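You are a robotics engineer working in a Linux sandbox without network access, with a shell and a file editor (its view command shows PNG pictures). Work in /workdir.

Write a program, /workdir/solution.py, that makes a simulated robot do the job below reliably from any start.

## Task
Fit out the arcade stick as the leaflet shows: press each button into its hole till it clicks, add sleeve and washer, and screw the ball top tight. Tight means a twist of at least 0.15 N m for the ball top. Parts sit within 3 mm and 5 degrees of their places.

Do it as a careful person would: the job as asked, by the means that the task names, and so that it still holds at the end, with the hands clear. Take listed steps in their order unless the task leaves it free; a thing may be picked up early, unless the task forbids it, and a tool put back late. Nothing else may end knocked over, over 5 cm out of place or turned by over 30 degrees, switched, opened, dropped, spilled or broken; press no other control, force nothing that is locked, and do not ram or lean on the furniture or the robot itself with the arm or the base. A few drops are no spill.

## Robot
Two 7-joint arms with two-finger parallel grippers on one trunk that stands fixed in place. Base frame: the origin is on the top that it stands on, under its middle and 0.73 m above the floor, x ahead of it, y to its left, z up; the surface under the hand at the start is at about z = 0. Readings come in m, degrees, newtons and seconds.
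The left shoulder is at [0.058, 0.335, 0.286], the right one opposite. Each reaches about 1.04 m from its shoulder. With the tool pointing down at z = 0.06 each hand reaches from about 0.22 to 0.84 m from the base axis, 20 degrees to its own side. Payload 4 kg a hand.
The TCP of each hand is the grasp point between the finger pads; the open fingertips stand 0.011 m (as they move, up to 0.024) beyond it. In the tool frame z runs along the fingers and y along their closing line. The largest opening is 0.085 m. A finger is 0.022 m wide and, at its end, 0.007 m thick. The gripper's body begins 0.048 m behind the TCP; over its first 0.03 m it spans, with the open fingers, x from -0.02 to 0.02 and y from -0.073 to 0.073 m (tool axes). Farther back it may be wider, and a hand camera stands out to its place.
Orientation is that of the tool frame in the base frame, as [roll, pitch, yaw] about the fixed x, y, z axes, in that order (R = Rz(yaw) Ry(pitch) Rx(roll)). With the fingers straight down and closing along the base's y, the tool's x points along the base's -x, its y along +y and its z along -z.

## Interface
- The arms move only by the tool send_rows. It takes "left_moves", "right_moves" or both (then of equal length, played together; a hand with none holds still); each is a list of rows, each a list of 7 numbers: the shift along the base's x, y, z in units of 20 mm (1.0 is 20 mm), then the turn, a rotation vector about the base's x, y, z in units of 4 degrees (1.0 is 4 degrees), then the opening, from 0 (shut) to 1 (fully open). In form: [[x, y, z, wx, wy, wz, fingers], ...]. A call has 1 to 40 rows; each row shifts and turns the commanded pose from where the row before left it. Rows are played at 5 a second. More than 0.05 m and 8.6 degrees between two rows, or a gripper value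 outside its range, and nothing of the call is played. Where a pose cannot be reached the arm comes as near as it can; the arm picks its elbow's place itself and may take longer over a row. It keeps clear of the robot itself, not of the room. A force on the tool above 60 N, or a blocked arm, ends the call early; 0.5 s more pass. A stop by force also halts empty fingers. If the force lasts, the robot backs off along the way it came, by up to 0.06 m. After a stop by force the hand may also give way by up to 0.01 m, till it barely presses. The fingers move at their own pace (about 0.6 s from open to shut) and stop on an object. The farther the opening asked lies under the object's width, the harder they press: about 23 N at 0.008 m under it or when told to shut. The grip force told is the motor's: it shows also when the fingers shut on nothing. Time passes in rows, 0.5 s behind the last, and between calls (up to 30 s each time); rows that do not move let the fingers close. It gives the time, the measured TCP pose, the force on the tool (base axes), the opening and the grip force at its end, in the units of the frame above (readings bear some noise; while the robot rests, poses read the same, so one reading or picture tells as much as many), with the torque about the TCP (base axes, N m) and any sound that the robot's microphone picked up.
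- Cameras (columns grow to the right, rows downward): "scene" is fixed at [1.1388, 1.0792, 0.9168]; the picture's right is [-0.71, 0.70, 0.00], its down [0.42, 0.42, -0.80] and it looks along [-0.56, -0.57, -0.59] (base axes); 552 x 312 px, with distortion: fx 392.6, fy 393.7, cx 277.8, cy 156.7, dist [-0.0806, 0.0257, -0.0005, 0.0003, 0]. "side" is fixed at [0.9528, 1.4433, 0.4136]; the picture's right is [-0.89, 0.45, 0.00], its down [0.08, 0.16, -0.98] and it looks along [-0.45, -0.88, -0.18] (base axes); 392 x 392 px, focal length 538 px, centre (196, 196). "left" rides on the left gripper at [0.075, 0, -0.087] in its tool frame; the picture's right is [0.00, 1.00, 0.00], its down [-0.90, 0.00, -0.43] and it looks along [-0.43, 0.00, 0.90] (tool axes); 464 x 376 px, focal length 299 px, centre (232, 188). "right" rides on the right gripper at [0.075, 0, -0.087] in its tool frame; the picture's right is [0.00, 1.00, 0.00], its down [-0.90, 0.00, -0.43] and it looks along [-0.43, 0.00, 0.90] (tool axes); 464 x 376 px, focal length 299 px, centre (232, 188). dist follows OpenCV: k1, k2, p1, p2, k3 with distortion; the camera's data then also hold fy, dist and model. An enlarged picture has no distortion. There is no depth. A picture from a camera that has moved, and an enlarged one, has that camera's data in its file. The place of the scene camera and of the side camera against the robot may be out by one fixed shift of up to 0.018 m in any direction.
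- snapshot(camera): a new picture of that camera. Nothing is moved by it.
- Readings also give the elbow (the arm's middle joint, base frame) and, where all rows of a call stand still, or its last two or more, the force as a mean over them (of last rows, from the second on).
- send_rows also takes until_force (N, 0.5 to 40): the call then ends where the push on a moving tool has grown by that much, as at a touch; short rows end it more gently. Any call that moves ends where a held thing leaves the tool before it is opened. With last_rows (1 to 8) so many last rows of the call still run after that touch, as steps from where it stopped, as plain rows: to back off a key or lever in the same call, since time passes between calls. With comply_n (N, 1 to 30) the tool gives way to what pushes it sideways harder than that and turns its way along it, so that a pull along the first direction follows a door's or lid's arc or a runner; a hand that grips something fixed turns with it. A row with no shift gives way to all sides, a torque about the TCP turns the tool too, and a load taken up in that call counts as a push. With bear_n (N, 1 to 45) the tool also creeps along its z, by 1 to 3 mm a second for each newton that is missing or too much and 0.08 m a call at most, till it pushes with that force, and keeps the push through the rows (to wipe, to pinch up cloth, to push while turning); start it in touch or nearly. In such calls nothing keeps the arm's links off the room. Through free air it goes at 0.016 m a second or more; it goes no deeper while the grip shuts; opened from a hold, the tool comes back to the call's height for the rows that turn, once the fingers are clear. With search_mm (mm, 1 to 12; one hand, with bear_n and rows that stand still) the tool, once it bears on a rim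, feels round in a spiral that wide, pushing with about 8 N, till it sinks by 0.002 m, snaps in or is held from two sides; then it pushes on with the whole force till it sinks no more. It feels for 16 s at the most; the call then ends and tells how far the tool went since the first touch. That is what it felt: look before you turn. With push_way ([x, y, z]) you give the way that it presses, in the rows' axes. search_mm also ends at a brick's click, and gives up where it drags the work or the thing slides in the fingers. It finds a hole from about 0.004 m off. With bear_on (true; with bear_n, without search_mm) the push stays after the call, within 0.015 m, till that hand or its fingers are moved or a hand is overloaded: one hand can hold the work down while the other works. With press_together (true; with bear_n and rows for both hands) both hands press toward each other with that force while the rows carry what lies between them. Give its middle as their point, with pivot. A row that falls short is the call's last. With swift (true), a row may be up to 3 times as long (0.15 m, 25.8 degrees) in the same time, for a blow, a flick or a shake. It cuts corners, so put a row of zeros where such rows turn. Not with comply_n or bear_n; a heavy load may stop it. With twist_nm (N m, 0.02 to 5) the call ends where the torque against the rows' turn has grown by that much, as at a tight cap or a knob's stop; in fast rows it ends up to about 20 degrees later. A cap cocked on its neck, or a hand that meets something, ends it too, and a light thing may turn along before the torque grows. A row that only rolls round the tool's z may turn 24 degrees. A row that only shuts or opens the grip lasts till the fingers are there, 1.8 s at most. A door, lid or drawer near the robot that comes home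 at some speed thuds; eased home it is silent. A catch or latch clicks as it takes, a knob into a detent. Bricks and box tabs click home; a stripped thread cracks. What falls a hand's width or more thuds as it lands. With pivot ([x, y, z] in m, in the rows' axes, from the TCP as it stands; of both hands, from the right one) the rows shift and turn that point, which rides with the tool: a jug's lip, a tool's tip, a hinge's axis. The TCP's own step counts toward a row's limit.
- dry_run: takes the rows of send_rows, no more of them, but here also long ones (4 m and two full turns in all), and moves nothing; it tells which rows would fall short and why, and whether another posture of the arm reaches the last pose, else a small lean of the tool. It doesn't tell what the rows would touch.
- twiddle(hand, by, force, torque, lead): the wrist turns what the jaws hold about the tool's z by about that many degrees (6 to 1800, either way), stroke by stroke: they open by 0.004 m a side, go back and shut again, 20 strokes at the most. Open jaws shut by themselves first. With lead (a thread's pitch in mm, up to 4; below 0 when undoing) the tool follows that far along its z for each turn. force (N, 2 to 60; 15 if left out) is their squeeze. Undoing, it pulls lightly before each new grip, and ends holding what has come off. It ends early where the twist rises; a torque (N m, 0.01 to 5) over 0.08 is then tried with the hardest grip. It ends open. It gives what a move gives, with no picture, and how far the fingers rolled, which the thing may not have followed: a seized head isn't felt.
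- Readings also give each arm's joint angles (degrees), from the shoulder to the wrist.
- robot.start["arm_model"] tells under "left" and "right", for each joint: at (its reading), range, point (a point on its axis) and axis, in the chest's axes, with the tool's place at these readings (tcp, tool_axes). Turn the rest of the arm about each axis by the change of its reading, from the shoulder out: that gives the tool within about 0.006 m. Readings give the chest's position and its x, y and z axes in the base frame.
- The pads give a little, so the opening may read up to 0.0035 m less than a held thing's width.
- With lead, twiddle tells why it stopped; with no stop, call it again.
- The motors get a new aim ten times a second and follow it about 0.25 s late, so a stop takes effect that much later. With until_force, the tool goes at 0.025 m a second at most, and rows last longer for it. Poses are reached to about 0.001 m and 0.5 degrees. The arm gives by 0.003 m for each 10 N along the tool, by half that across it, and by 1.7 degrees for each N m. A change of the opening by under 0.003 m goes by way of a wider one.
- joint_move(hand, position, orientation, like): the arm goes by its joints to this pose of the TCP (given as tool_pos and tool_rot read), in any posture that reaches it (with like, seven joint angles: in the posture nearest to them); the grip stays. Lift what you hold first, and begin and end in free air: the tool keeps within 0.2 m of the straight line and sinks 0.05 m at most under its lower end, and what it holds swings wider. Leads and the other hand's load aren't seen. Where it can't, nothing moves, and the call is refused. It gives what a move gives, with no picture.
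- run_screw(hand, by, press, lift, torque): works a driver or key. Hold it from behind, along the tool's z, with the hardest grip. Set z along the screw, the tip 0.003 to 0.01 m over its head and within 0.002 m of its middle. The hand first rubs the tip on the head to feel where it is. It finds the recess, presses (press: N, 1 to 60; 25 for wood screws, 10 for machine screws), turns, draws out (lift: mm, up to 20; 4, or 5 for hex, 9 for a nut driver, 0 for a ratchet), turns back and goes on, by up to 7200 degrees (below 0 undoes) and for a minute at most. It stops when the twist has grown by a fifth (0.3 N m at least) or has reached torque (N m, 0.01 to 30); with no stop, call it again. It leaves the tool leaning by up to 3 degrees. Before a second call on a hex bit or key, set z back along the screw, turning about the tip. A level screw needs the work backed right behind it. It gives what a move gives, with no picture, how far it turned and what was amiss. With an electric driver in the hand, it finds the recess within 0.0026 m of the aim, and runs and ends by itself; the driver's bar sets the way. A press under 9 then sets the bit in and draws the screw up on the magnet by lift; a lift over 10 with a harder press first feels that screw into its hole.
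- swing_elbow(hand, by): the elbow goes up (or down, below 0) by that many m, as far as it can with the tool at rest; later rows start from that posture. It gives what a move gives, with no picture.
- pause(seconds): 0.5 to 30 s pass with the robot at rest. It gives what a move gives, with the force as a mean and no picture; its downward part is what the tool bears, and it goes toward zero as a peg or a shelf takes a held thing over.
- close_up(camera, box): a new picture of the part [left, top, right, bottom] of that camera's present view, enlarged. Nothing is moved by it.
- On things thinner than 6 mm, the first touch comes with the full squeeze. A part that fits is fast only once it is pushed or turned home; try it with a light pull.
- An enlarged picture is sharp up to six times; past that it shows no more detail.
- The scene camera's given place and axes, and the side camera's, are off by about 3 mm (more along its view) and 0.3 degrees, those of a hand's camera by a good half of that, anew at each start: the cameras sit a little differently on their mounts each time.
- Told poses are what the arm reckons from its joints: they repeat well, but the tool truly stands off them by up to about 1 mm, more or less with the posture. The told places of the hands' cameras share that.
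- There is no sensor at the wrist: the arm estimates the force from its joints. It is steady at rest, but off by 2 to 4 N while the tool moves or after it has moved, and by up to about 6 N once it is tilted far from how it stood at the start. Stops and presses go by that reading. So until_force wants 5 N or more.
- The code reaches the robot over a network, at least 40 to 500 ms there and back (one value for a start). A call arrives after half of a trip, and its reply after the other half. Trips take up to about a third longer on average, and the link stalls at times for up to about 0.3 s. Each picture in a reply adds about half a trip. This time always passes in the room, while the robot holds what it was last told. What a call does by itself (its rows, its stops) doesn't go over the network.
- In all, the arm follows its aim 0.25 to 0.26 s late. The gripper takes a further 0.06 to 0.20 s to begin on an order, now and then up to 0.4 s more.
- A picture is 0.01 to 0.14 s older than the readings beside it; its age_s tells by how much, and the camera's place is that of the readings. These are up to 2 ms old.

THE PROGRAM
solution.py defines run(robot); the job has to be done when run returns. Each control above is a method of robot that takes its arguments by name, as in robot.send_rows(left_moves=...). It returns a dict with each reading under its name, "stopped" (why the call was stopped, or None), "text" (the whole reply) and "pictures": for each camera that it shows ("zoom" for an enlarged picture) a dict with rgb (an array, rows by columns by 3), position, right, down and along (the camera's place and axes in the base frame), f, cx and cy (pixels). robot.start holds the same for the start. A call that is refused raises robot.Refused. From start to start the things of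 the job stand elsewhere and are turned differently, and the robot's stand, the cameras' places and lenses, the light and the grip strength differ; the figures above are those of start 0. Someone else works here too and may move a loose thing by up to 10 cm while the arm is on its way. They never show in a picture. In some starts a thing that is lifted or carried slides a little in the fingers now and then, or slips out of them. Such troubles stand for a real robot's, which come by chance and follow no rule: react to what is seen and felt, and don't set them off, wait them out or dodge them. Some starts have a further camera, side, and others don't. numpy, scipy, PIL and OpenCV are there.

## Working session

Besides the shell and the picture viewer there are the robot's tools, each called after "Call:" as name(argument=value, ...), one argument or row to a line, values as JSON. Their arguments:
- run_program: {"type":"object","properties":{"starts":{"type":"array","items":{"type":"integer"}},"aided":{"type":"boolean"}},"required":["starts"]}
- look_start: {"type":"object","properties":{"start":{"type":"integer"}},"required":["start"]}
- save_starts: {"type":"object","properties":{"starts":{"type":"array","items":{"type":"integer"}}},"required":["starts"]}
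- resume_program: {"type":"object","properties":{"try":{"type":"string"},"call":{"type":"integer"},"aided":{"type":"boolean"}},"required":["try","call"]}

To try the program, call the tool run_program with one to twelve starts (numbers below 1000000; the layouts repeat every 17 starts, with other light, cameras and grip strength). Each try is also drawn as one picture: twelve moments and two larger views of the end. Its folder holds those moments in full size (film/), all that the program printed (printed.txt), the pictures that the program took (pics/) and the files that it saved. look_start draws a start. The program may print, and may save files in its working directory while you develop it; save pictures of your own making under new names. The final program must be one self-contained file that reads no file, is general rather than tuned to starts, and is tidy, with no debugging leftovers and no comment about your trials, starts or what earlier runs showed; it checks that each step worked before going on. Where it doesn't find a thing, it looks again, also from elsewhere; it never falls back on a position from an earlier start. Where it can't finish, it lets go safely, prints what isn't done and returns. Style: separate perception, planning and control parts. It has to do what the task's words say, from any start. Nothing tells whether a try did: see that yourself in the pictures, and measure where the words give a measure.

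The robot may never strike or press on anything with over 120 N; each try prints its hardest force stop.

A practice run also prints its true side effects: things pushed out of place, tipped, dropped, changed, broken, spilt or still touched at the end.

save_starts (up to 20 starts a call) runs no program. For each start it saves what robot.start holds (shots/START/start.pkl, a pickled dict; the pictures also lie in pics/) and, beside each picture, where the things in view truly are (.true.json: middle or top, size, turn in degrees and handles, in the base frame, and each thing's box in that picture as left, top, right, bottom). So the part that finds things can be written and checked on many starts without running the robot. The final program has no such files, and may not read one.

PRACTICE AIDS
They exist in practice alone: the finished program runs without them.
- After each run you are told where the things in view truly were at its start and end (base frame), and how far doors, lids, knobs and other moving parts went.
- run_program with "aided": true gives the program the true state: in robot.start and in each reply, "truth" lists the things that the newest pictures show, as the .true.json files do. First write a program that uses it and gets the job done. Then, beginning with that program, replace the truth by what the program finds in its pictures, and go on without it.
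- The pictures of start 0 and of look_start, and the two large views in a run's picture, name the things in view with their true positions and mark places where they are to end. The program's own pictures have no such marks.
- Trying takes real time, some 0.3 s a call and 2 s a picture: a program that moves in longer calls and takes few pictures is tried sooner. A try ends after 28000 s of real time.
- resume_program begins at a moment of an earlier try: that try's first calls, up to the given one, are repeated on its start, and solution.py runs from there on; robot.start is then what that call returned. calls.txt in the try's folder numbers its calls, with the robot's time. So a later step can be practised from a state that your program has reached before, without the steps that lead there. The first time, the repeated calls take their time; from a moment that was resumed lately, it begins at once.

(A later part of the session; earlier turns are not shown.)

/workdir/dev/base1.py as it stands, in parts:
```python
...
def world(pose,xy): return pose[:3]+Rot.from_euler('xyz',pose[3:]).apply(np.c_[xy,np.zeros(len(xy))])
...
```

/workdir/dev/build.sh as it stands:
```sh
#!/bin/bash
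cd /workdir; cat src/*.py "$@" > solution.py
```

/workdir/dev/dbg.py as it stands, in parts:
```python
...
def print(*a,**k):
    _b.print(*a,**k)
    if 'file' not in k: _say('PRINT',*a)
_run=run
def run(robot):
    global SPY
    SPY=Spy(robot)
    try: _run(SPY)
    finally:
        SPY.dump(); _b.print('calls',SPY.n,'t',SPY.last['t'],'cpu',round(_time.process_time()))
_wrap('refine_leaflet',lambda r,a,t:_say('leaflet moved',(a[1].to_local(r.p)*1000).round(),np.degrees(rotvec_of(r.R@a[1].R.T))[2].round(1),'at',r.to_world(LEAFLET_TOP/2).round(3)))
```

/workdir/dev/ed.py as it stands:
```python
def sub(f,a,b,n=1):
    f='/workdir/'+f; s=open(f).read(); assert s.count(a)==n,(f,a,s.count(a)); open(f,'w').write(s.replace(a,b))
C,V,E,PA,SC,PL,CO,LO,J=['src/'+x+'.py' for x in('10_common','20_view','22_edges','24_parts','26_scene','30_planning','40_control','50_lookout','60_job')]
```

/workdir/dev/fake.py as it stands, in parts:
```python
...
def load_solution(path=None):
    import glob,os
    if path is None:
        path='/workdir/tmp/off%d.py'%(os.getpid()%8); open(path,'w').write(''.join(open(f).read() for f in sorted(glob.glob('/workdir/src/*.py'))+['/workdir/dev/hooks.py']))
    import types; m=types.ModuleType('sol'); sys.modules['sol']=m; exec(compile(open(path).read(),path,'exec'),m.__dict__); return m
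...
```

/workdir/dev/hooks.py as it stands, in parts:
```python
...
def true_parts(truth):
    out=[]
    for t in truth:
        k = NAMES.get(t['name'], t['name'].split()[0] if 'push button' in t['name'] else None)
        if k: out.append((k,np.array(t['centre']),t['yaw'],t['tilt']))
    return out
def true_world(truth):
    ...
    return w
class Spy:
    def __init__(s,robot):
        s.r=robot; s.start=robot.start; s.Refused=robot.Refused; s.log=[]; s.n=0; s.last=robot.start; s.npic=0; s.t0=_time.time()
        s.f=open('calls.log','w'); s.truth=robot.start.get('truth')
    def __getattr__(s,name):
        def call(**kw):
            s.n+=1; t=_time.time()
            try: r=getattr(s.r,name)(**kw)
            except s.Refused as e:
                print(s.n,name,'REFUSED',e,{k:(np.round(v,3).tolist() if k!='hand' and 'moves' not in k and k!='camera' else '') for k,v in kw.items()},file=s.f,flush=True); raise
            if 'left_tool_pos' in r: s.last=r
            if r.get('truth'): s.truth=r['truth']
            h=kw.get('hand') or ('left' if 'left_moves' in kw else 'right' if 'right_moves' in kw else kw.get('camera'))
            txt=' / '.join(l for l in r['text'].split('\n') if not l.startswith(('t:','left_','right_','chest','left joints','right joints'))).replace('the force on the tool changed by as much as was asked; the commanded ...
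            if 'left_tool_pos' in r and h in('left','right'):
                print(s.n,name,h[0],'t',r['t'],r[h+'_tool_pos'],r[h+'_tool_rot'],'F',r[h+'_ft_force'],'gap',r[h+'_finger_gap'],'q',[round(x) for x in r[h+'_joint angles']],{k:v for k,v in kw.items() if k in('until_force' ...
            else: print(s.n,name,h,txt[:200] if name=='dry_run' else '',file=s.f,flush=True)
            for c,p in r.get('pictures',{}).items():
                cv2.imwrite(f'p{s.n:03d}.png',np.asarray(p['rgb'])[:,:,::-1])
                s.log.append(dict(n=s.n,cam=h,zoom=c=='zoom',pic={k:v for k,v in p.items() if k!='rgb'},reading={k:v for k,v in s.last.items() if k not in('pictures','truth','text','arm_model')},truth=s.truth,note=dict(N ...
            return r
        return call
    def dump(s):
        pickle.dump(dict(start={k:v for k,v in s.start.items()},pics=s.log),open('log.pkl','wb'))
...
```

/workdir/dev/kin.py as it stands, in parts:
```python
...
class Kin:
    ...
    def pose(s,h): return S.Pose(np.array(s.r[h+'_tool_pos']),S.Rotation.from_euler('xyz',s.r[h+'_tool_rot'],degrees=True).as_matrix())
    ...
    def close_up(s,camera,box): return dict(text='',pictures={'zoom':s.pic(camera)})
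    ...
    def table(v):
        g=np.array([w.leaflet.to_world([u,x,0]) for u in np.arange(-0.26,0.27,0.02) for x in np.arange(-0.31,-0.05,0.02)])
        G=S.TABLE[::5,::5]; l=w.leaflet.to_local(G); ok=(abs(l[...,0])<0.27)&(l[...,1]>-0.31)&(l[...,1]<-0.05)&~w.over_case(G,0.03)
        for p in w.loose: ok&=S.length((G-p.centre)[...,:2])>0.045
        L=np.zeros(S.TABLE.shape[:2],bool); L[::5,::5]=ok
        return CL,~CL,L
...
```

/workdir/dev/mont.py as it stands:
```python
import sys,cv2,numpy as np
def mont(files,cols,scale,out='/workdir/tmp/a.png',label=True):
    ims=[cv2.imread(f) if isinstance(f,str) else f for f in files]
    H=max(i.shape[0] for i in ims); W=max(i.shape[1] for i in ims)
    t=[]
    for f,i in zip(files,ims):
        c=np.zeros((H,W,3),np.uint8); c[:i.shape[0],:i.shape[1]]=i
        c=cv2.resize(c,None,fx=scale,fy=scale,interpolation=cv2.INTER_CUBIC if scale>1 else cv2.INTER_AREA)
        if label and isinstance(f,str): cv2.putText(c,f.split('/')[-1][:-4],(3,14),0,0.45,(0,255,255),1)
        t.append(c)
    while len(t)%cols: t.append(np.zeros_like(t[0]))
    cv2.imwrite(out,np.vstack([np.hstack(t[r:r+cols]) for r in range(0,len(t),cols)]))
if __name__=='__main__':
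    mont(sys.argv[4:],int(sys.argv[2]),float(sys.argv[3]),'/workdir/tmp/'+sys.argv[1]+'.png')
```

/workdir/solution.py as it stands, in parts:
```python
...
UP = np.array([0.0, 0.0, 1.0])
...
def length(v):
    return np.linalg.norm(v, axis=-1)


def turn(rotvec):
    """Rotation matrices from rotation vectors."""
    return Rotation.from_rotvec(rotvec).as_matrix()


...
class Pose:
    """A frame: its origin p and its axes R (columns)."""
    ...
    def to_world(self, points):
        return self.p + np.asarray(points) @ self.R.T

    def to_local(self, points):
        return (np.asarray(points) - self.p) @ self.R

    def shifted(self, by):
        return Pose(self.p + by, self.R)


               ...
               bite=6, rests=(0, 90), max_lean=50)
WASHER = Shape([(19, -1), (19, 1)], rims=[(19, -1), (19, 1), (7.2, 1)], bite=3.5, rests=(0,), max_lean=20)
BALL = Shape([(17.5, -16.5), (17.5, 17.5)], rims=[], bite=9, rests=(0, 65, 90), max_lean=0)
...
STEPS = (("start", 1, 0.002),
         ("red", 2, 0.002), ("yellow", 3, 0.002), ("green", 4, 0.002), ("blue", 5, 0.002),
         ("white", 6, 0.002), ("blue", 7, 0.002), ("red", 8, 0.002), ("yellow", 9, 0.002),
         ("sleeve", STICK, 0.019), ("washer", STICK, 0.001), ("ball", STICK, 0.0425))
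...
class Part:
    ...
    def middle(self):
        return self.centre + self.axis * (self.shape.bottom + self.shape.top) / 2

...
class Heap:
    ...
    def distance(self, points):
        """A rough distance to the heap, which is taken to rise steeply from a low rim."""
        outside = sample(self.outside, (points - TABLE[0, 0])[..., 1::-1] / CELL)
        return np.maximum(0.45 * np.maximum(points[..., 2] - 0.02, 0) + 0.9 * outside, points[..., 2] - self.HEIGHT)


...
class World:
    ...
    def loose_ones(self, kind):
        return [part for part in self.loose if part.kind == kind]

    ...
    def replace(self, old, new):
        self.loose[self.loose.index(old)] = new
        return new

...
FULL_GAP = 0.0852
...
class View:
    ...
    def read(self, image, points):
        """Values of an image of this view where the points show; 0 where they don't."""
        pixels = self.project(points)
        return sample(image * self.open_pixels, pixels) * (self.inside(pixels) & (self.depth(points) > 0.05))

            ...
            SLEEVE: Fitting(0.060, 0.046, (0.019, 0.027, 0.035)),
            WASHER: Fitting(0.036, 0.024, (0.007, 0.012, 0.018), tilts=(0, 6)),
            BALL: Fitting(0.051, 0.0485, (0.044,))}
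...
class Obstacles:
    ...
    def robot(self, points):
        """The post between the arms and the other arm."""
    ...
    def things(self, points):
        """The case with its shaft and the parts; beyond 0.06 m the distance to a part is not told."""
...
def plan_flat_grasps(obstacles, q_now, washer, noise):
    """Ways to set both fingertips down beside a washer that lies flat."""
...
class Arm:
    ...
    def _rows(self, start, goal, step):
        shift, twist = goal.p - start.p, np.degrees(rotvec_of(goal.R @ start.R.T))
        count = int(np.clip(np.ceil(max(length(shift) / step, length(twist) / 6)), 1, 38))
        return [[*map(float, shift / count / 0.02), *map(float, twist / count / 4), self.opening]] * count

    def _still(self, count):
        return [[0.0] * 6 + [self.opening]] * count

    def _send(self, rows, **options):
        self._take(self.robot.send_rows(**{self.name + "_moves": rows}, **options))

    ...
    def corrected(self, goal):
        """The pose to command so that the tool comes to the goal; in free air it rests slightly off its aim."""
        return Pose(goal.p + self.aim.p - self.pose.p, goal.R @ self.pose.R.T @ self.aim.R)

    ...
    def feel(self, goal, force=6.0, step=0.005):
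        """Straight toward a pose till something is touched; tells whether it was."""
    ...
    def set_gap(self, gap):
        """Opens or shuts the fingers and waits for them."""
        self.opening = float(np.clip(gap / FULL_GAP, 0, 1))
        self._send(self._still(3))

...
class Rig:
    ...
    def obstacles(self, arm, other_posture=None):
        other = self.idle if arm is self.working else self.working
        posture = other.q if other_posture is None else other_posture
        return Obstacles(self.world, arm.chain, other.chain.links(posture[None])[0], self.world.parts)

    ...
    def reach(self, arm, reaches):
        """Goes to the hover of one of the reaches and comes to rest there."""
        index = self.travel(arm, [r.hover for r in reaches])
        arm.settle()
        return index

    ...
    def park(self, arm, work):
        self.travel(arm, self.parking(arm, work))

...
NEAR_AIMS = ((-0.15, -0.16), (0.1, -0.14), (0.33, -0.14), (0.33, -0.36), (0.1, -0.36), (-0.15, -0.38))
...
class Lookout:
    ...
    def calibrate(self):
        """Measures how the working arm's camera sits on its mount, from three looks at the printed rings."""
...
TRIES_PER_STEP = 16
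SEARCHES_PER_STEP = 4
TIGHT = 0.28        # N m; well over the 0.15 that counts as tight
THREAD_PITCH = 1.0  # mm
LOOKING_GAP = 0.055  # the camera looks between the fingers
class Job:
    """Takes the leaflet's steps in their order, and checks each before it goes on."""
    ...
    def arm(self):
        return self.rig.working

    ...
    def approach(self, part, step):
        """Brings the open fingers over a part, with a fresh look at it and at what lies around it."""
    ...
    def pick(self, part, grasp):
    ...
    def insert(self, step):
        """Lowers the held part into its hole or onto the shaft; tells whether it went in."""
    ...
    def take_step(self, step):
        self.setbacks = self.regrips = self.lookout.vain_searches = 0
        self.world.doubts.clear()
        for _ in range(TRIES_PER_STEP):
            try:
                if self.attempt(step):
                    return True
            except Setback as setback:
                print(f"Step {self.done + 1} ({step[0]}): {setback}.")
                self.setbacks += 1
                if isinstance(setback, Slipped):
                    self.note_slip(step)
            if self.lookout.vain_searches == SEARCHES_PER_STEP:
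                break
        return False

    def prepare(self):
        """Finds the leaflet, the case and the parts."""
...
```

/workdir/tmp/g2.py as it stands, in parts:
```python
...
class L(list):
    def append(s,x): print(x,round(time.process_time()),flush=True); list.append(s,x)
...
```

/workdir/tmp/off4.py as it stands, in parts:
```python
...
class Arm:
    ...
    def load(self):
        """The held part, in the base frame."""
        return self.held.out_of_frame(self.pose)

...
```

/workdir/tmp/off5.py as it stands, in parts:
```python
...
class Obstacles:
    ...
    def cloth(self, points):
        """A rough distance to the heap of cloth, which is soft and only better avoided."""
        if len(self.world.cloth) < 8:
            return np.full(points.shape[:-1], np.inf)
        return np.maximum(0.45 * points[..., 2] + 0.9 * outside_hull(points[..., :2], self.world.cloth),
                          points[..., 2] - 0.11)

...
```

```bash
cd /workdir && grep -h "^RES" runs/020_*/printed.txt | cut -c1-210 | head -50; echo; grep -h "^RES" runs/019_*/printed.txt | cut -c1-210 | head -40
```

```text
RES panel 0.001 0 None FAIL after 0.0 closed (0.0, 13.2, [-2.7, -0.2, 5.8], array([ 0.7, -0.2,  4. ])) then 0.0 13.2 False 2 
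RES panel 0.001 0.031 0.0015 FAIL after 0.0 closed (0.0312, 0.6, [-0.3, 0.2, 3.8], array([ 1. , -0.3,  3.1])) then 0.0312 0.6 False 2 
RES panel 0.001 0.033 None FAIL after 16.3 closed (0.0331, 0.4, [-0.7, 0.4, 3.3], array([ 0.8, -0.3,  3.4])) then 0.0331 0.0 False 2 
RES panel -0.001 0.031 0.0015 FAIL after 0.0 closed (0.0328, 4.8, [-4.8, 0.4, 15.1], array([-0.3, -0.6,  3.5])) then 0.0328 4.8 False 2 NO TOUCH
RES panel 0.001 0 0.0025 FAIL after 0.0 closed (0.0, 13.2, [-1.9, 0.1, 5.7], array([ 0. , -1.2,  4.3])) then 0.0 13.2 False 2 
RES panel -0.001 0 None FAIL after 0.0 closed (0.0, 13.2, [-2.4, 0.0, 11.6], array([-0.5, -0.5,  4.2])) then 0.0 13.2 False 2 
RES panel 0.001 0.034 None FAIL after 16.4 closed (0.0339, 0.2, [0.1, 0.6, 2.7], array([ 0.5, -0.3,  3.2])) then 0.0335 0.1 False 2 
RES panel 0.001 0.031 0.0015 FAIL after 0.0 closed (0.0308, 0.3, [-0.2, 0.2, 4.9], array([ 0.7, -0.2,  3.8])) then 0.0308 0.3 False 2 
RES panel 0.001 0.031 0.0015 FAIL after 0.0 closed (0.0308, 0.8, [-0.6, 1.0, 4.4], array([ 0.5, -0.5,  3.6])) then 0.0308 0.8 False 2 
RES mat 0.001 0 None FAIL after 0.0 closed (0.0, 24.7, [-2.7, 1.8, 9.6], array([-1.1,  1.3,  4.6])) then 0.0 24.7 False 0 
RES mat 0.001 0.031 0.0015 FAIL after 0.0 closed (0.0304, 0.0, [-1.1, 0.8, 0.3], array([ 1. , -0.7,  4.2])) then 0.0304 0.0 False 0 
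RES mat 0.001 0.033 None OK after 15.9 closed (0.0359, 10.4, [-0.4, 2.4, 2.1], array([0.3, 0. , 2.1])) then 0.0359 9.6 [ 0.9 -0.1 22.5] 4 
RES mat -0.001 0.031 0.0015 OK after 16.1 closed (0.0359, 17.1, [-1.9, 1.2, 7.6], array([ 0.1, -0.2,  1.7])) then 0.0359 5.4 [-0.3 -0.6 22.2] 0 
RES mat 0.001 0 0.0025 FAIL after 0.0 closed (0.0, 25.0, [-2.3, 0.8, 13.7], array([0.4, 0.1, 4.6])) then 0.0 25.0 False 0 
RES mat -0.001 0 None FAIL after 3.4 closed (0.0359, 35.2, [-0.4, 0.9, 7.0], array([ 1. , -0.2,  1.7])) then 0.0 23.1 False 0 
RES mat 0.001 0.034 None FAIL after 2.0 closed (0.0359, 6.2, [-0.6, -1.3, 2.2], array([ 0.4, -0.9,  1.9])) then 0.0336 0.1 False 0 
RES mat 0.001 0.031 0.0015 FAIL after 6.4 closed (0.0359, 16.9, [-0.2, -0.5, 1.9], array([ 0. , -0.1,  2. ])) then 0.034 0.1 False 0 
RES mat 0.001 0.031 0.0015 FAIL after 0.0 closed (0.0312, 0.1, [-1.8, 1.1, 5.1], array([ 0.8, -0.3,  4.2])) then 0.0312 0.1 False 0 
RES panel 0.001 0 None FAIL after 0.0 closed (0.0, 26.8, [1.0, 1.3, 6.3], array([0.8, 0.8, 3.8])) then 0.0 26.8 False 2 
RES panel 0.001 0.031 0.0015 FAIL after 0.0 closed (0.0311, 0.2, [2.0, 1.0, 2.1], array([0.8, 0.2, 3.3])) then 0.0311 0.2 False 2 
RES panel 0.001 0.033 None FAIL after 15.9 closed (0.0336, 0.1, [2.3, 0.8, 6.0], array([0.9, 0.4, 3.3])) then 0.0333 0.1 False 2 
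RES panel -0.001 0.031 0.0015 FAIL after 0.0 closed (0.0291, 1.6, [1.0, 1.0, 7.6], array([1.9, 1.3, 3.6])) then 0.0291 1.6 False 2 
RES panel 0.001 0 0.0025 FAIL after 0.0 closed (0.0, 26.8, [2.8, 0.5, 5.8], array([1.3, 0.7, 3.6])) then 0.0 26.8 False 2 
RES panel -0.001 0 None FAIL after 0.0 closed (0.0, 26.8, [2.5, 0.8, 8.6], array([2.2, 1.4, 3.9])) then 0.0 26.8 False 2 
RES panel 0.001 0.034 None FAIL after 15.8 closed (0.0344, 0.8, [2.8, -0.1, 3.1], array([0.4, 0.5, 1.7])) then 0.0339 0.0 False 178 
RES panel 0.001 0.031 0.0015 FAIL after 0.0 closed (0.0311, 0.3, [2.1, -0.9, 3.3], array([0.5, 0.7, 3.2])) then 0.0311 0.3 False 178 
RES panel 0.001 0.031 0.0015 FAIL after 0.0 closed (0.0308, 0.1, [2.7, -2.6, 1.6], array([-0.6, -0.7,  2.3])) then 0.0308 0.1 False 178 
RES mat 0.001 0 None FAIL after 0.0 closed (0.0, 29.5, [-0.7, 0.7, 10.4], array([-0.5, -0.5,  4.3])) then 0.0 29.5 False 0 
RES mat 0.001 0.031 0.0015 FAIL after 15.9 closed (0.0364, 14.9, [1.2, 0.2, 3.9], array([ 0.1, -0.5,  2.1])) then 0.0352 0.1 False 0 
RES mat 0.001 0.033 None FAIL after 0.0 closed (0.032, 0.6, [-1.9, 0.0, 7.4], array([ 0.1, -0.1,  3.8])) then 0.032 0.6 False 0 
RES mat -0.001 0.031 0.0015 FAIL after 0.0 closed (0.0296, 0.4, [-1.9, -0.2, 10.9], array([ 0.7, -0.3,  4. ])) then 0.0296 0.4 False 0 
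RES mat 0.001 0 0.0025 FAIL after 0.0 closed (0.0, 29.2, [-0.9, -0.9, 9.3], array([ 1.2, -0.5,  4.7])) then 0.0 29.2 False 0 
RES mat -0.001 0 None FAIL after 0.0 closed (0.0, 29.1, [1.3, -0.5, 11.6], array([ 2. , -1.3,  4.4])) then 0.0 29.1 False 0 
RES mat 0.001 0.034 None FAIL after 16.0 closed (0.0348, 0.2, [0.6, -2.7, 4.9], array([ 1. , -0.6,  3.6])) then 0.0344 0.2 False 0 
RES mat 0.001 0.031 0.0015 FAIL after 0.0 closed (0.0291, 2.4, [-1.7, 0.7, 7.3], array([-0.3,  0.1,  4.1])) then 0.0291 2.4 False 0 
RES mat 0.001 0.031 0.0015 FAIL after 0.0 closed (0.0312, 1.1, [-2.0, 1.1, 8.2], array([ 0. , -0.4,  3.7])) then 0.0312 1.1 False 0 
RES panel 0.001 0 None FAIL after 0.0 closed (0.0, 9.6, [-1.3, -1.0, 11.1], array([0.4, 0. , 4.6])) then 0.0 9.6 False 0 
RES panel 0.001 0.031 0.0015 FAIL after 0.0 closed (0.0317, 1.8, [-0.5, 0.1, 6.2], array([ 1. , -0.3,  3.8])) then 0.0317 1.8 False 0 
RES panel 0.001 0.033 None FAIL after 15.8 closed (0.0337, 1.3, [-0.8, -0.8, 5.1], array([0.7, 0.1, 3.7])) then 0.0323 0.0 False 0 
RES panel -0.001 0.031 0.0015 FAIL after 1.3 closed (0.0341, 5.3, [-1.6, -1.6, 10.5], array([ 0.8, -1.1,  3.1])) then 0.0328 0.1 False 0 
RES panel 0.001 0 0.0025 FAIL after 0.0 closed (0.0, 10.2, [-1.4, -0.7, 9.6], array([ 0.4, -0.1,  4.5])) then 0.0 10.2 False 0 
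RES panel -0.001 0 None FAIL after 0.0 closed (0.0, 5.1, [-0.5, -0.8, 12.7], array([ 1.4, -1.1,  4.2])) then 0.0 5.1 False 0 
RES panel 0.001 0.034 None FAIL after 1.7 closed (0.0361, 3.8, [-0.9, -0.6, 4.0], array([ 0.1, -0.4,  2.5])) then 0.0337 0.0 False 0 
RES panel 0.001 0.031 0.0015 FAIL after 15.9 closed (0.0361, 9.4, [-0.5, -0.7, 2.3], array([0.1, 0.5, 2.1])) then 0.0341 0.1 False 0 
RES panel 0.001 0.031 0.0015 FAIL after 0.0 closed (0.0319, 1.5, [-1.5, 0.3, 6.0], array([ 0.6, -0.4,  3.9])) then 0.0319 1.5 False 0 

RES panel 0 0.035 FAIL touched True closed (0.0353, 1.0, [0.6, -0.5, 6.1], array([0.7, 0.4, 3.2])) lifted 0.0353 0.0 [-1.7 -0.8 87.3] 2 
RES panel 0.0014 0.033 FAIL touched True closed (0.0333, 0.2, [1.7, 0.1, 4.5], array([0.7, 0.2, 3.6])) lifted 0.0333 0.1 [-0.4  1.  87. ] 2 
RES panel 0 0.035 OK touched True closed (0.036, 3.1, [-0.4, 0.8, 5.3], array([ 0.7, -0.1,  2.3])) lifted 0.036 2.2 [-0.5  0.8 22.4] 0 
RES panel 0.0014 0.033 OK touched True closed (0.036, 10.6, [-0.5, 0.3, 2.9], array([ 0. , -0.2,  2. ])) lifted 0.036 10.6 [ 0.4  0.9 22.6] 0 
RES panel 0 0.035 FAIL touched True closed (0.0347, 0.6, [-0.9, -1.4, 7.2], array([ 0.8, -0.8,  2.9])) lifted 0.0343 0.0 [ 1.4 -0.1 87.6] 2 
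RES panel 0.0014 0.033 FAIL touched True closed (0.0327, 0.3, [1.2, 0.2, 4.5], array([ 1.1, -0.2,  3.2])) lifted 0.0323 0.1 [ 1.7  0.1 88. ] 2 
```

```bash
cd /workdir && sed -n 1,400p runs/020_start9/calls.log | grep -v "   #" | sed -e 's/ q \[[^]]*\]//' | sed -n 24,60p | cut -c1-220
```

```text
24 joint_move l t 43.4 [0.4343, 0.3889, 0.1295] [180.0, 0.1, -60.0] F [0.7, -0.6, -0.2] gap 0.0381  
25 send_rows l t 44.5 [0.4345, 0.3885, 0.1293] [180.0, 0.2, -60.1] F [0.6, -0.1, 0.0] gap 0.0381  
26 send_rows l t 45.6 [0.4345, 0.3886, 0.1293] [180.0, 0.2, -60.1] F [0.5, 0.0, 0.1] gap 0.0381  
27 send_rows l t 48.1 [0.434, 0.3886, 0.0856] [180.0, 0.2, -60.1] F [-0.3, -0.6, 1.1] gap 0.0381 {'until_force': 7.0} 
28 send_rows l t 49.9 [0.434, 0.3893, 0.0811] [180.0, 0.2, -60.1] F [-1.3, -0.5, 2.1] gap 0.0381 {'until_force': 5.0} stopped in row 5 (left hand): TOUCH
29 send_rows l t 51.6 [0.4341, 0.3893, 0.081] [180.0, 0.2, -60.1] F [-1.2, -0.5, 1.6] gap 0.0493  
30 send_rows l t 53.5 [0.4337, 0.3882, 0.1294] [-179.9, 0.2, -60.1] F [-1.2, 0.4, 0.0] gap 0.0493  
31 close_up left 
32 send_rows l t 55.5 [0.4356, 0.3877, 0.0853] [180.0, 0.2, -60.1] F [-1.1, -0.5, 0.3] gap 0.0493  
33 send_rows l t 58.3 [0.4355, 0.3876, 0.0792] [180.0, 0.1, -60.1] F [-0.8, -0.2, 1.2] gap 0.0493 {'until_force': 6.0} stopped in row 10 (left hand): TOUCH
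34 send_rows l t 59.4 [0.4358, 0.3877, 0.0803] [180.0, 0.2, -60.1] F [-0.6, -0.1, 0.1] gap 0.0493  
35 send_rows l t 61.3 [0.4359, 0.3876, 0.0838] [-179.6, 0.0, -60.1] F [-1.3, -1.0, 11.1] gap 0.0  
36 send_rows l t 63.4 [0.4362, 0.3878, 0.0834] [-179.7, 0.1, -60.1] F [-0.6, 0.4, 1.2] gap 0.0484  
37 send_rows l t 65.3 [0.4352, 0.3879, 0.1293] [-179.7, 0.1, -60.1] F [-0.4, 0.3, -0.8] gap 0.0484  
38 close_up left 
39 close_up left 
40 send_rows l t 67.6 [0.4386, 0.3897, 0.0849] [-180.0, 0.1, -59.9] F [0.1, -0.2, 0.5] gap 0.0484  
41 send_rows l t 70.3 [0.4389, 0.39, 0.0794] [-180.0, 0.1, -59.9] F [-0.6, -0.3, 1.1] gap 0.0484 {'until_force': 6.0} stopped in row 10 (left hand): TOUCH
42 send_rows l t 71.4 [0.4394, 0.39, 0.0805] [-180.0, 0.1, -59.9] F [-0.2, 0.1, -0.2] gap 0.0484  
43 send_rows l t 73.1 [0.4399, 0.3897, 0.0832] [-179.9, 0.1, -59.9] F [-0.5, 0.1, 6.2] gap 0.0317  
44 send_rows l t 75.2 [0.4398, 0.3895, 0.0834] [-180.0, 0.1, -59.9] F [-0.1, 0.4, 0.2] gap 0.0484  
45 send_rows l t 77.0 [0.4392, 0.3898, 0.1297] [-180.0, 0.1, -59.9] F [0.7, -0.1, -0.8] gap 0.0488  
46 close_up left 
47 close_up left 
48 send_rows l t 79.3 [0.4383, 0.3903, 0.0846] [-180.0, 0.1, -59.9] F [1.1, -0.2, 1.0] gap 0.0484  
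49 send_rows l t 81.9 [0.4388, 0.3901, 0.0792] [-180.0, 0.1, -59.9] F [-0.3, 0.2, 1.7] gap 0.0484 {'until_force': 6.0} stopped in row 10 (left hand): TOUCH
50 send_rows l t 83.0 [0.439, 0.3904, 0.0805] [-180.0, 0.1, -59.9] F [0.0, -0.1, 0.4] gap 0.0484  
51 send_rows l t 84.5 [0.4395, 0.3902, 0.0829] [-179.9, 0.0, -59.9] F [-0.8, -0.8, 5.1] gap 0.0337  
52 send_rows l t 92.1 [0.4387, 0.39, 0.0994] [-179.9, 0.1, -59.8] F [1.0, 0.7, 0.9] gap 0.0323  
53 pause None 
54 send_rows l t 100.3 [0.4388, 0.3897, 0.1301] [-179.9, 0.1, -59.7] F [0.5, 0.5, -0.3] gap 0.0323  
55 close_up left 
56 send_rows l t 102.3 [0.4385, 0.3899, 0.1297] [180.0, 0.1, -59.7] F [0.8, 0.6, -0.1] gap 0.0484  
57 close_up left 
58 send_rows l t 104.3 [0.439, 0.3895, 0.0847] [179.9, 0.2, -60.2] F [-1.3, 0.4, 1.2] gap 0.0484  
59 send_rows l t 107.0 [0.4392, 0.3903, 0.0794] [179.9, 0.2, -60.2] F [-0.6, -0.7, 2.0] gap 0.0484 {'until_force': 6.0} stopped in row 10 (left hand): TOUCH
60 send_rows l t 108.1 [0.4394, 0.3904, 0.0793] [-180.0, 0.2, -60.2] F [-0.9, -0.7, 3.6] gap 0.0484  
```

```bash
cd /workdir && ls runs/020_start9 | head -30; python3 dev/mont.py a 3 1.0 runs/020_start9/p012.png runs/020_start9/p013.png runs/020_start9/p023.png runs/020_start8/p012.png runs/020_start8/p013.png runs/020_start36/p024.png 2>&1 | tail -2; python3 - <<'P'
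import json,glob
t=json.load(open(sorted(glob.glob('/workdir/shots/0/pics/*scene.true.json')+glob.glob('/workdir/shots/0/*scene.true.json'))[0]))
t=t if isinstance(t,list) else t.get('things',t)
for x in t: print({k:v for k,v in x.items() if k not in('box','corners')})
P
```

```text
calls.log
calls.txt
film
film.png
log.pkl
o013.jpg
o015.jpg
o023.jpg
p004.png
p007.png
p010.png
p013.png
p014.png
p015.png
p023.png
p031.png
p038.png
p039.png
p046.png
p047.png
p055.png
p057.png
p066.png
p067.png
p074.png
p075.png
p082.png
p083.png
p091.png
p092.png
          ^^^^^^^
AttributeError: 'NoneType' object has no attribute 'shape'
{'name': 'arcade stick case', 'centre': [0.559, 0.412, 0.05], 'size': [0.29, 0.196, 0.087], 'yaw': -121.0, 'tilt': 0, 'foot_top_z': [0.006, 0.093]}
{'name': 'shaft sleeve', 'centre': [0.202, 0.105, 0.022], 'size': [0.013, 0.013, 0.032], 'yaw': -111.0, 'tilt': 0, 'foot_top_z': [0.006, 0.038]}
{'name': 'dust washer', 'centre': [0.422, 0.146, 0.016], 'size': [0.036, 0.036, 0.002], 'yaw': -135.0, 'tilt': 0, 'foot_top_z': [0.015, 0.017]}
{'name': 'small start button', 'centre': [0.168, 0.223, 0.022], 'size': [0.027, 0.027, 0.032], 'yaw': -9.0, 'tilt': 0, 'foot_top_z': [0.006, 0.038]}
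{'name': 'red push button', 'centre': [0.101, 0.04, 0.016], 'size': [0.033, 0.033, 0.032], 'yaw': -163.0, 'tilt': 0, 'foot_top_z': [0.0, 0.032]}
{'name': 'yellow push button', 'centre': [0.38, 0.052, 0.022], 'size': [0.033, 0.033, 0.032], 'yaw': 136.0, 'tilt': 0, 'foot_top_z': [0.006, 0.038]}
{'name': 'green push button', 'centre': [0.135, 0.236, 0.016], 'size': [0.033, 0.033, 0.032], 'yaw': -148.0, 'tilt': 85, 'foot_top_z': [-0.005, 0.036]}
{'name': 'blue push button', 'centre': [0.28, 0.249, 0.022], 'size': [0.033, 0.033, 0.032], 'yaw': 165.0, 'tilt': 0, 'foot_top_z': [0.006, 0.038]}
{'name': 'white push button', 'centre': [0.346, 0.228, 0.022], 'size': [0.033, 0.033, 0.032], 'yaw': -118.0, 'tilt': 0, 'foot_top_z': [0.006, 0.038]}
{'name': 'blue push button', 'centre': [0.289, 0.349, 0.022], 'size': [0.033, 0.033, 0.032], 'yaw': 134.0, 'tilt': 0, 'foot_top_z': [0.006, 0.038]}
{'name': 'red push button', 'centre': [0.324, -0.04, 0.022], 'size': [0.033, 0.033, 0.032], 'yaw': -144.0, 'tilt': 0, 'foot_top_z': [0.006, 0.038]}
{'name': 'yellow push button', 'centre': [0.269, 0.132, 0.022], 'size': [0.033, 0.033, 0.032], 'yaw': -102.0, 'tilt': 0, 'foot_top_z': [0.006, 0.038]}
{'name': 'ball top', 'centre': [0.226, 0.035, 0.023], 'size': [0.033, 0.033, 0.033], 'yaw': 78.0, 'tilt': 0, 'foot_top_z': [0.006, 0.039]}
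{'name': 'orange t-shirt', 'centre': [0.155, -0.108, 0.032], 'top_z': 0.111, 'own_corners': [[0.102, -0.167, 0.001], [0.147, -0.11, 0.001], [0.259, -0.143, 0.001], [0.062, -0.092, 0.001]], 'lies_open': 0.2, 'neck': [0.23, -0.065, 0.005]}
{'name': 'project mat', 'centre': [0.449, 0.286, 0.008], 'size': [0.72, 0.32, 0.015], 'yaw': -135.0, 'tilt': 0, 'foot_top_z': [0.0, 0.015]}
```

```bash
cd /workdir && ls runs/017_start36/*.png | tail -22 | tr '\n' ' '; python3 dev/mont.py a 3 1.0 runs/020_start9/p013.png runs/020_start9/p014.png runs/020_start9/p023.png $(ls runs/017_start36/p4[6-9]*.png | head -9) 2>&1 | tail -2
```

```text
runs/017_start36/p456.png runs/017_start36/p457.png runs/017_start36/p459.png runs/017_start36/p460.png runs/017_start36/p467.png runs/017_start36/p468.png runs/017_start36/p469.png runs/017_start36/p472.png runs/017_start36/p475.png runs/017_start36/p479.png runs/017_start36/p482.png runs/017_start36/p486.png runs/017_start36/p487.png runs/017_start36/p488.png runs/017_start36/p496.png runs/017_start36/p500.png runs/017_start36/p501.png runs/017_start36/p503.png runs/017_start36/p504.png runs/017_start36/p514.png runs/017_start36/p515.png runs/017_start36/p516.png 
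```

View /workdir/tmp/a.png

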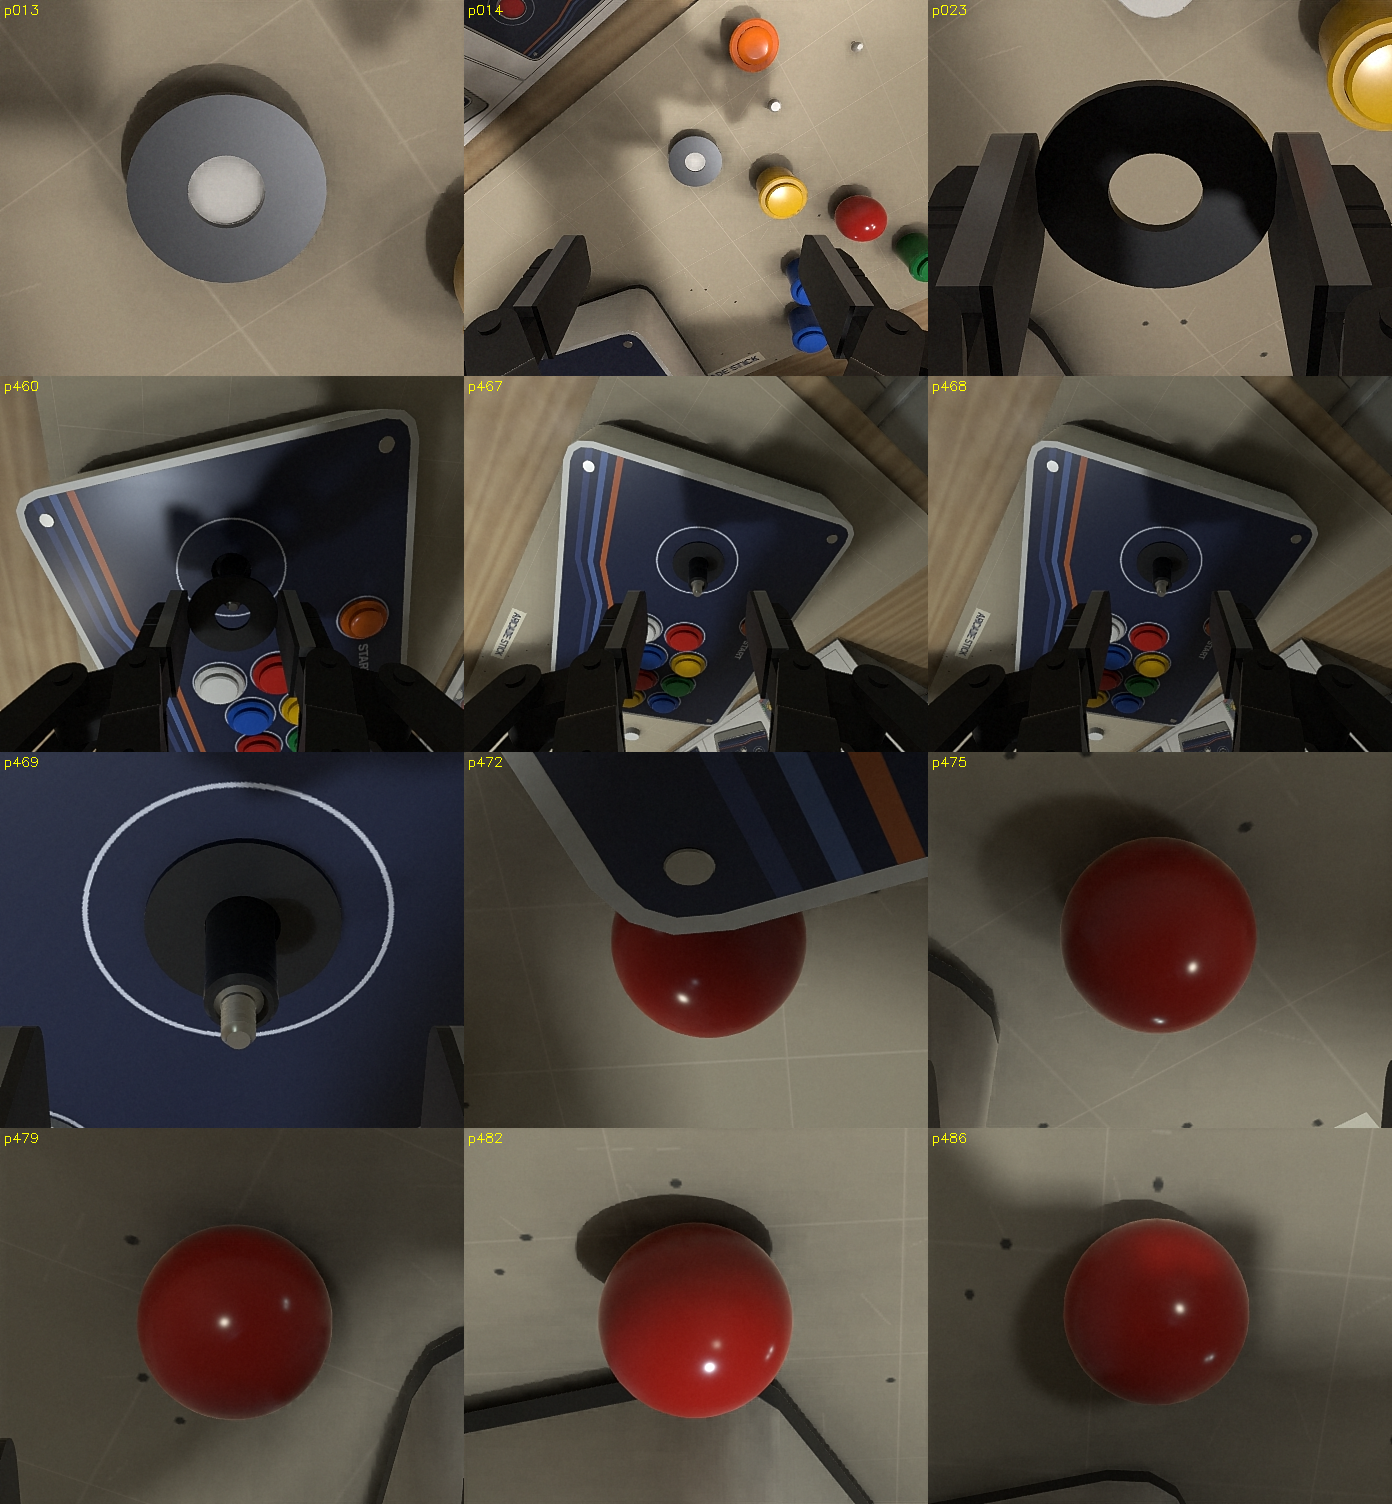

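```bash
cd /workdir && python3 - <<'P'
import sys; sys.path.insert(0,'dev')
from ed import *
sub(C,'(7.2, 1)], bite=3.5, rests','(7.2, 1)], bite=6, rests')
sub(PL,'(0.007, 0.012, 0.018), tilts','(0.009, 0.013, 0.018), tilts')
sub(J,'SEARCHES_PER_STEP = 4\n','SEARCHES_PER_STEP = 4\nPATIENCE = 2600     # s; after this long, a setback ends the job\n')
sub(J,'if self.lookout.vain_searches == SEARCHES_PER_STEP:\n','if self.lookout.vain_searches == SEARCHES_PER_STEP or self.arm.reading["t"] > PATIENCE:\n')
P
python3 - <<'P'
s=open('/workdir/dev/hooks.py').read()
if 'REAL_CAP' not in s:
    s=s.replace("            s.n+=1; t=_time.time()\n","            s.n+=1; t=_time.time()\n            if t-s.t0>REAL_CAP: raise OutOfTime()\n")
    s=s.replace("class Spy:","class OutOfTime(Exception): pass\nREAL_CAP=85*60\nclass Spy:")
    s=s.replace("print(s.n,name,h[0],'t',r['t'],","print(s.n,name,h[0],'t',r['t'],'real %.0f'%(_time.time()-s.t0),")
    open('/workdir/dev/hooks.py','w').write(s)
s=open('/workdir/dev/dbg.py').read()
s=s.replace("    try: _run(SPY)\n    finally:","    try: _run(SPY)\n    except OutOfTime: _b.print('OUT OF REAL TIME')\n    finally:")
open('/workdir/dev/dbg.py','w').write(s)
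P
cat > dev/exp2.py <<'E'
# dev experiment: flat washer variants; parts by the cloth
REAL_CAP=14*60
def _washer(robot):
    job=Job(robot); w=job.world; t=true_world(robot.start['truth'])
    w.case,w.leaflet,w.loose=t.case,t.leaflet,t.loose
    for p in w.loose: w.table.append(p.centre[:2])
    rig,look=job.rig,job.lookout; step=STEPS[10]
    rig.park(rig.idle,[w.leaflet.to_world([u,v,0]) for u,v in NEAR_AIMS])
    look.calibrate()
    part,grasp,_=job.approach(w.loose_ones('washer')[0],step); job.pick(part,grasp); arm=job.arm; arm.held=None
    g=np.array([w.leaflet.to_world([u,v,0]) for u in np.arange(-0.3,0.31,0.02) for v in np.arange(-0.27,-0.07,0.02)])
    room=rig.obstacles(arm).things(g+0.02*UP); room=np.minimum(room,length((g-part.centre)[:,:2])-0.02)
    mat=g[np.argmax(np.minimum(room,0.07)-0.1*abs(length((g-arm.chain.shoulder)[:,:2])-0.42))]+0.007*UP
    def go(goal,step=0.012,extra=[]):
        arm._send(arm._rows(arm.aim,goal,step)+extra+arm._still(1)); arm.aim=goal
        if arm.reading['stopped']: arm.aim=arm.pose; return False
        return True
    def washer():
        tr=[x for x in true_parts(SPY.truth) if x[0]=='washer']; return tr and tr[0]
    seed=int(abs(robot.start['right_tool_pos'][0])*1e4)
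    name,spot,n=('panel',w.case.to_world([0.05,-0.068,0.001]),w.case.R[:,2]) if PANEL(robot) else ('mat',mat,UP)
    print('case normal',w.case.R[:,2])
    gs=plan_flat_grasps(rig.obstacles(arm),arm.q,Part('washer',spot,n),job.noise); rig.reach(arm,[x.reach for x in gs]); R0=arm.aim.R
    # name, shift along the normal after the touch, last opening, options, lean
    variants=[('hover',0.0012,0.033,{},0),('light',0.0,0.033,{},0),('firm',-0.004,0.031,{},0),('bear',0.0,0.032,dict(bear_n=10),0),('hard',-0.009,0.029,{},0),('lean',-0.002,0.032,{},20)]
    holding=True; k=seed
    while True:
        k+=1; vname,lift,ask,opt,lean=variants[k%len(variants)]
        if holding:
            h=Pose(spot+0.05*n,R0); go(arm.corrected(h)); arm.feel(arm.aim.shifted(-0.036*n),5.0,step=0.002); arm.set_gap(0.045); go(h)
        arm.close_up(spot,0.05); tr=washer()
        if not tr: print('gone'); return
        if abs((tr[1]-spot)@n)>0.003 or 5<tr[3]<175 or length(tr[1]-spot)>0.04: print('odd',tr); return
        spot=tr[1]-n*((tr[1]-spot)@n)
        R=turn(n*np.radians((k*17)%45-22))@R0@turn([0,np.radians(lean),0])
        low=-np.sign(R[:,0]@n)*0.008*(lean!=0)
        h=arm.corrected(Pose(spot-R@[low,0,0.0225]+0.027*n,R)); arm.opening=0.044/FULL_GAP
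        go(h.shifted(-0.021*n),0.008); touched=arm.feel(h.shifted(-0.034*n),5.0,step=0.001); z0=arm.pose.p.copy()
        if lift: go(arm.aim.shifted(lift*n))
        f0=arm.reading['left_ft_force']
        gaps=np.arange(0.0405,ask-1e-5,-0.0007)
        arm.opening=float(gaps[-1]/FULL_GAP)
        arm._send([[0.0]*6+[float(x/FULL_GAP)] for x in gaps]+arm._still(2),**opt)
        if opt: arm.aim=arm.pose
        r=arm.reading; a=(arm.gap,r['left_gripper_force'],r['left_ft_force'],((arm.pose.p-z0)*1000).round(1))
        t0=arm.reading['t']; o=arm.opening
        ok=arm.gap>0.0352 and go(h.shifted(-0.008*n),0.003,[[0.5,0,0,0,0,0,o]]*4+[[-0.5,0,0,0,0,0,o]]*4+[[0,0.5,0,0,0,0,o]]*4+[[0,-0.5,0,0,0,0,o]]*4)
        r=arm.reading; b=(r['left_finger_gap'],r['left_gripper_force'])
        holding=bool(ok and arm.gap>0.0352 and r['left_gripper_force']>1.0)
        if holding:
            arm.reading=SPY.pause(seconds=15); arm.close_up(arm.pose.to_world([0,0,0.022]),0.03); t2=washer()
            b=b+('later',arm.gap,arm.reading['left_gripper_force'],t2 and (arm.pose.to_local(t2[1])*1000).round(1),t2 and t2[3])
            still=arm.gap>0.0352 and arm.reading['left_gripper_force']>1.0
        print('RES',name,vname,'OK' if holding else 'FAIL','yaw',round((np.degrees(np.arctan2(R[1,1],R[0,1]))-tr[2])%45),'pre',f0[2],'closed',a,'then',b,'' if touched else 'NO TOUCH')
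        holding=holding and still
        if not holding:
            arm.opening=0.045/FULL_GAP; arm._send(arm._still(2)+arm._rows(arm.aim,h,0.008)+arm._still(1)); arm.aim=h
def _cloth(robot,kind):
    global STEPS
    job=Job(robot)
    first=[s for s in STEPS if s[0]==kind][0]; STEPS=(first,)+tuple(s for s in STEPS if s is not first)
    job.next_part=lambda step:max(job.world.loose_ones(kind),key=lambda p:min(p.tilt,180-p.tilt)+50*np.exp(-float(job.world.cloth.distance(p.middle[None])[0])/0.05))
    job.prepare(); print('parts',len(job.world.loose),'calls',SPY.n); print('step',job.take_step(first))
def PANEL(robot):
    c=[t for t in robot.start['truth'] if t['name']=='arcade stick case'][0]
    return c['tilt']>0
def run(robot):
    global SPY
    SPY=Spy(robot)
    tp=true_parts(robot.start['truth'])
    try:
        if any(k=='start' and t>45 for k,c,y,t in tp) and any(k=='green' and t>3 for k,c,y,t in tp): _cloth(SPY,'start')
        elif any(k=='blue' and 70<t<82 for k,c,y,t in tp): _cloth(SPY,'blue')
        else: _washer(SPY)
    except Setback as e: print('setback',e)
    except OutOfTime: print('out of time')
    finally: SPY.dump(); _b.print('calls',SPY.n,'t',SPY.last['t'])
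E
dev/build.sh dev/hooks.py dev/dbg.py dev/exp2.py; python3 -c "import ast;ast.parse(open('solution.py').read())"
python3 - <<'P'
import pickle,glob
for s in range(0,34):
    try: d=pickle.load(open(f'/workdir/shots/{s}/start.pkl','rb'))
    except Exception as e: continue
    import json
    T={}
    for f in glob.glob(f'/workdir/shots/{s}/**/*.true.json',recursive=True):
        t=json.load(open(f)); t=t if isinstance(t,list) else t.get('things',t)
        for x in t: T[(x['name'],tuple(x['centre']))]=x
    print(s,[(x['name'].split()[0],x['tilt']) for x in T.values() if x.get('tilt')], len(T))
P
export OMP_NUM_THREADS=1 OPENBLAS_NUM_THREADS=1; head -30 dev/kin.py
```

```text
0 [('green', 85)] 15
1 [('arcade', 2), ('shaft', 90), ('red', 18)] 16
2 [('yellow', 16)] 16
3 [('red', 85)] 15
4 [('small', 85), ('green', 19)] 16
5 [('arcade', 2), ('white', 85), ('blue', 85)] 15
6 [('blue', 85)] 16
7 [('ball', 93)] 16
8 [('arcade', 2)] 15
9 [('white', 15)] 16
10 [('red', 85)] 16
11 [('arcade', 1)] 16
12 [('arcade', 2)] 16
13 [('arcade', 1), ('yellow', 18)] 16
14 [('small', 85)] 14
15 [('arcade', 2)] 16
16 [('blue', 78)] 15
"""Kinematic run of the whole job with perfect perception."""
import sys,time,traceback; sys.path.insert(0,'/workdir/dev')
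from fake import *
np.set_printoptions(precision=3,suppress=True,linewidth=200)
S=load_solution()
AZ={(0,'green'):123,(1,'red'):180,(1,'sleeve'):0,(5,'white'):137,(5,'blue'):135,(10,'red'):-4,(14,'start'):-132}
class Kin:
    class Refused(Exception): pass
    def __init__(s,n,seed):
        s.start=start_of(n); s.w=S.true_world(s.start['truth']); s.r=dict(s.start); s.held=None; s.n=0; s.log=[]; rng=np.random.default_rng(seed)
        for i,p in enumerate(s.w.loose):
            if p.tilt>5:
                a=S.direction(AZ.get((n,p.kind),rng.uniform(0,360)) if not seed else rng.uniform(0,360),p.tilt); s.w.loose[i]=S.Part(p.kind,p.middle-a*(p.shape.top+p.shape.bottom)/2,a)
        if seed:
            for i,p in enumerate(s.w.loose):
                if rng.random()<0.3:
                    a=S.direction(rng.uniform(0,360),rng.choice([p.shape.rests[-1],180 if p.kind!='washer' else 0],p=[.8,.2])); q=S.Part(p.kind,p.middle-a*(p.shape.top+p.shape.bottom)/2,a)
                    s.w.loose[i]=S.Part(p.kind,q.centre+[0,0,0.006-q.lowest],a)
        s.parts=list(s.w.loose); s.chains={h:S.Arm(s,h).chain for h in('left','right')}
    def pose(s,h): return S.Pose(np.array(s.r[h+'_tool_pos']),S.Rotation.from_euler('xyz',s.r[h+'_tool_rot'],degrees=True).as_matrix())
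    def put(s,h,P,q):
        s.r=dict(s.r); s.r[h+'_tool_pos']=P.p; s.r[h+'_tool_rot']=S.Rotation.from_matrix(P.R).as_euler('xyz',degrees=True); s.r[h+'_joint angles']=np.degrees(q); s.r['text']=''; s.r['stopped']=None
    def joint_move(s,hand,position,orientation,like):
        s.n+=1; s.r['t']+=1+np.abs(np.array(like)-s.r[hand+'_joint angles']).max()/20
        s.put(hand,S.Pose(np.array(position),S.Rotation.from_euler('xyz',orientation,degrees=True).as_matrix()),np.radians(like)); return s.r
    def send_rows(s,until_force=None,**kw):
        h='left' if 'left_moves' in kw else 'right'; rows=np.array(kw[h+'_moves']); s.n+=1; s.r['t']+=0.5+0.2*len(rows); assert len(rows)<=40
        for row in rows:
            assert S.length(row[:3])*0.02<0.05 and S.length(row[3:6])*4<8.6
            P=s.pose(h); P=S.Pose(P.p+row[:3]*0.02,S.turn(np.radians(row[3:6]*4))@P.R)
```

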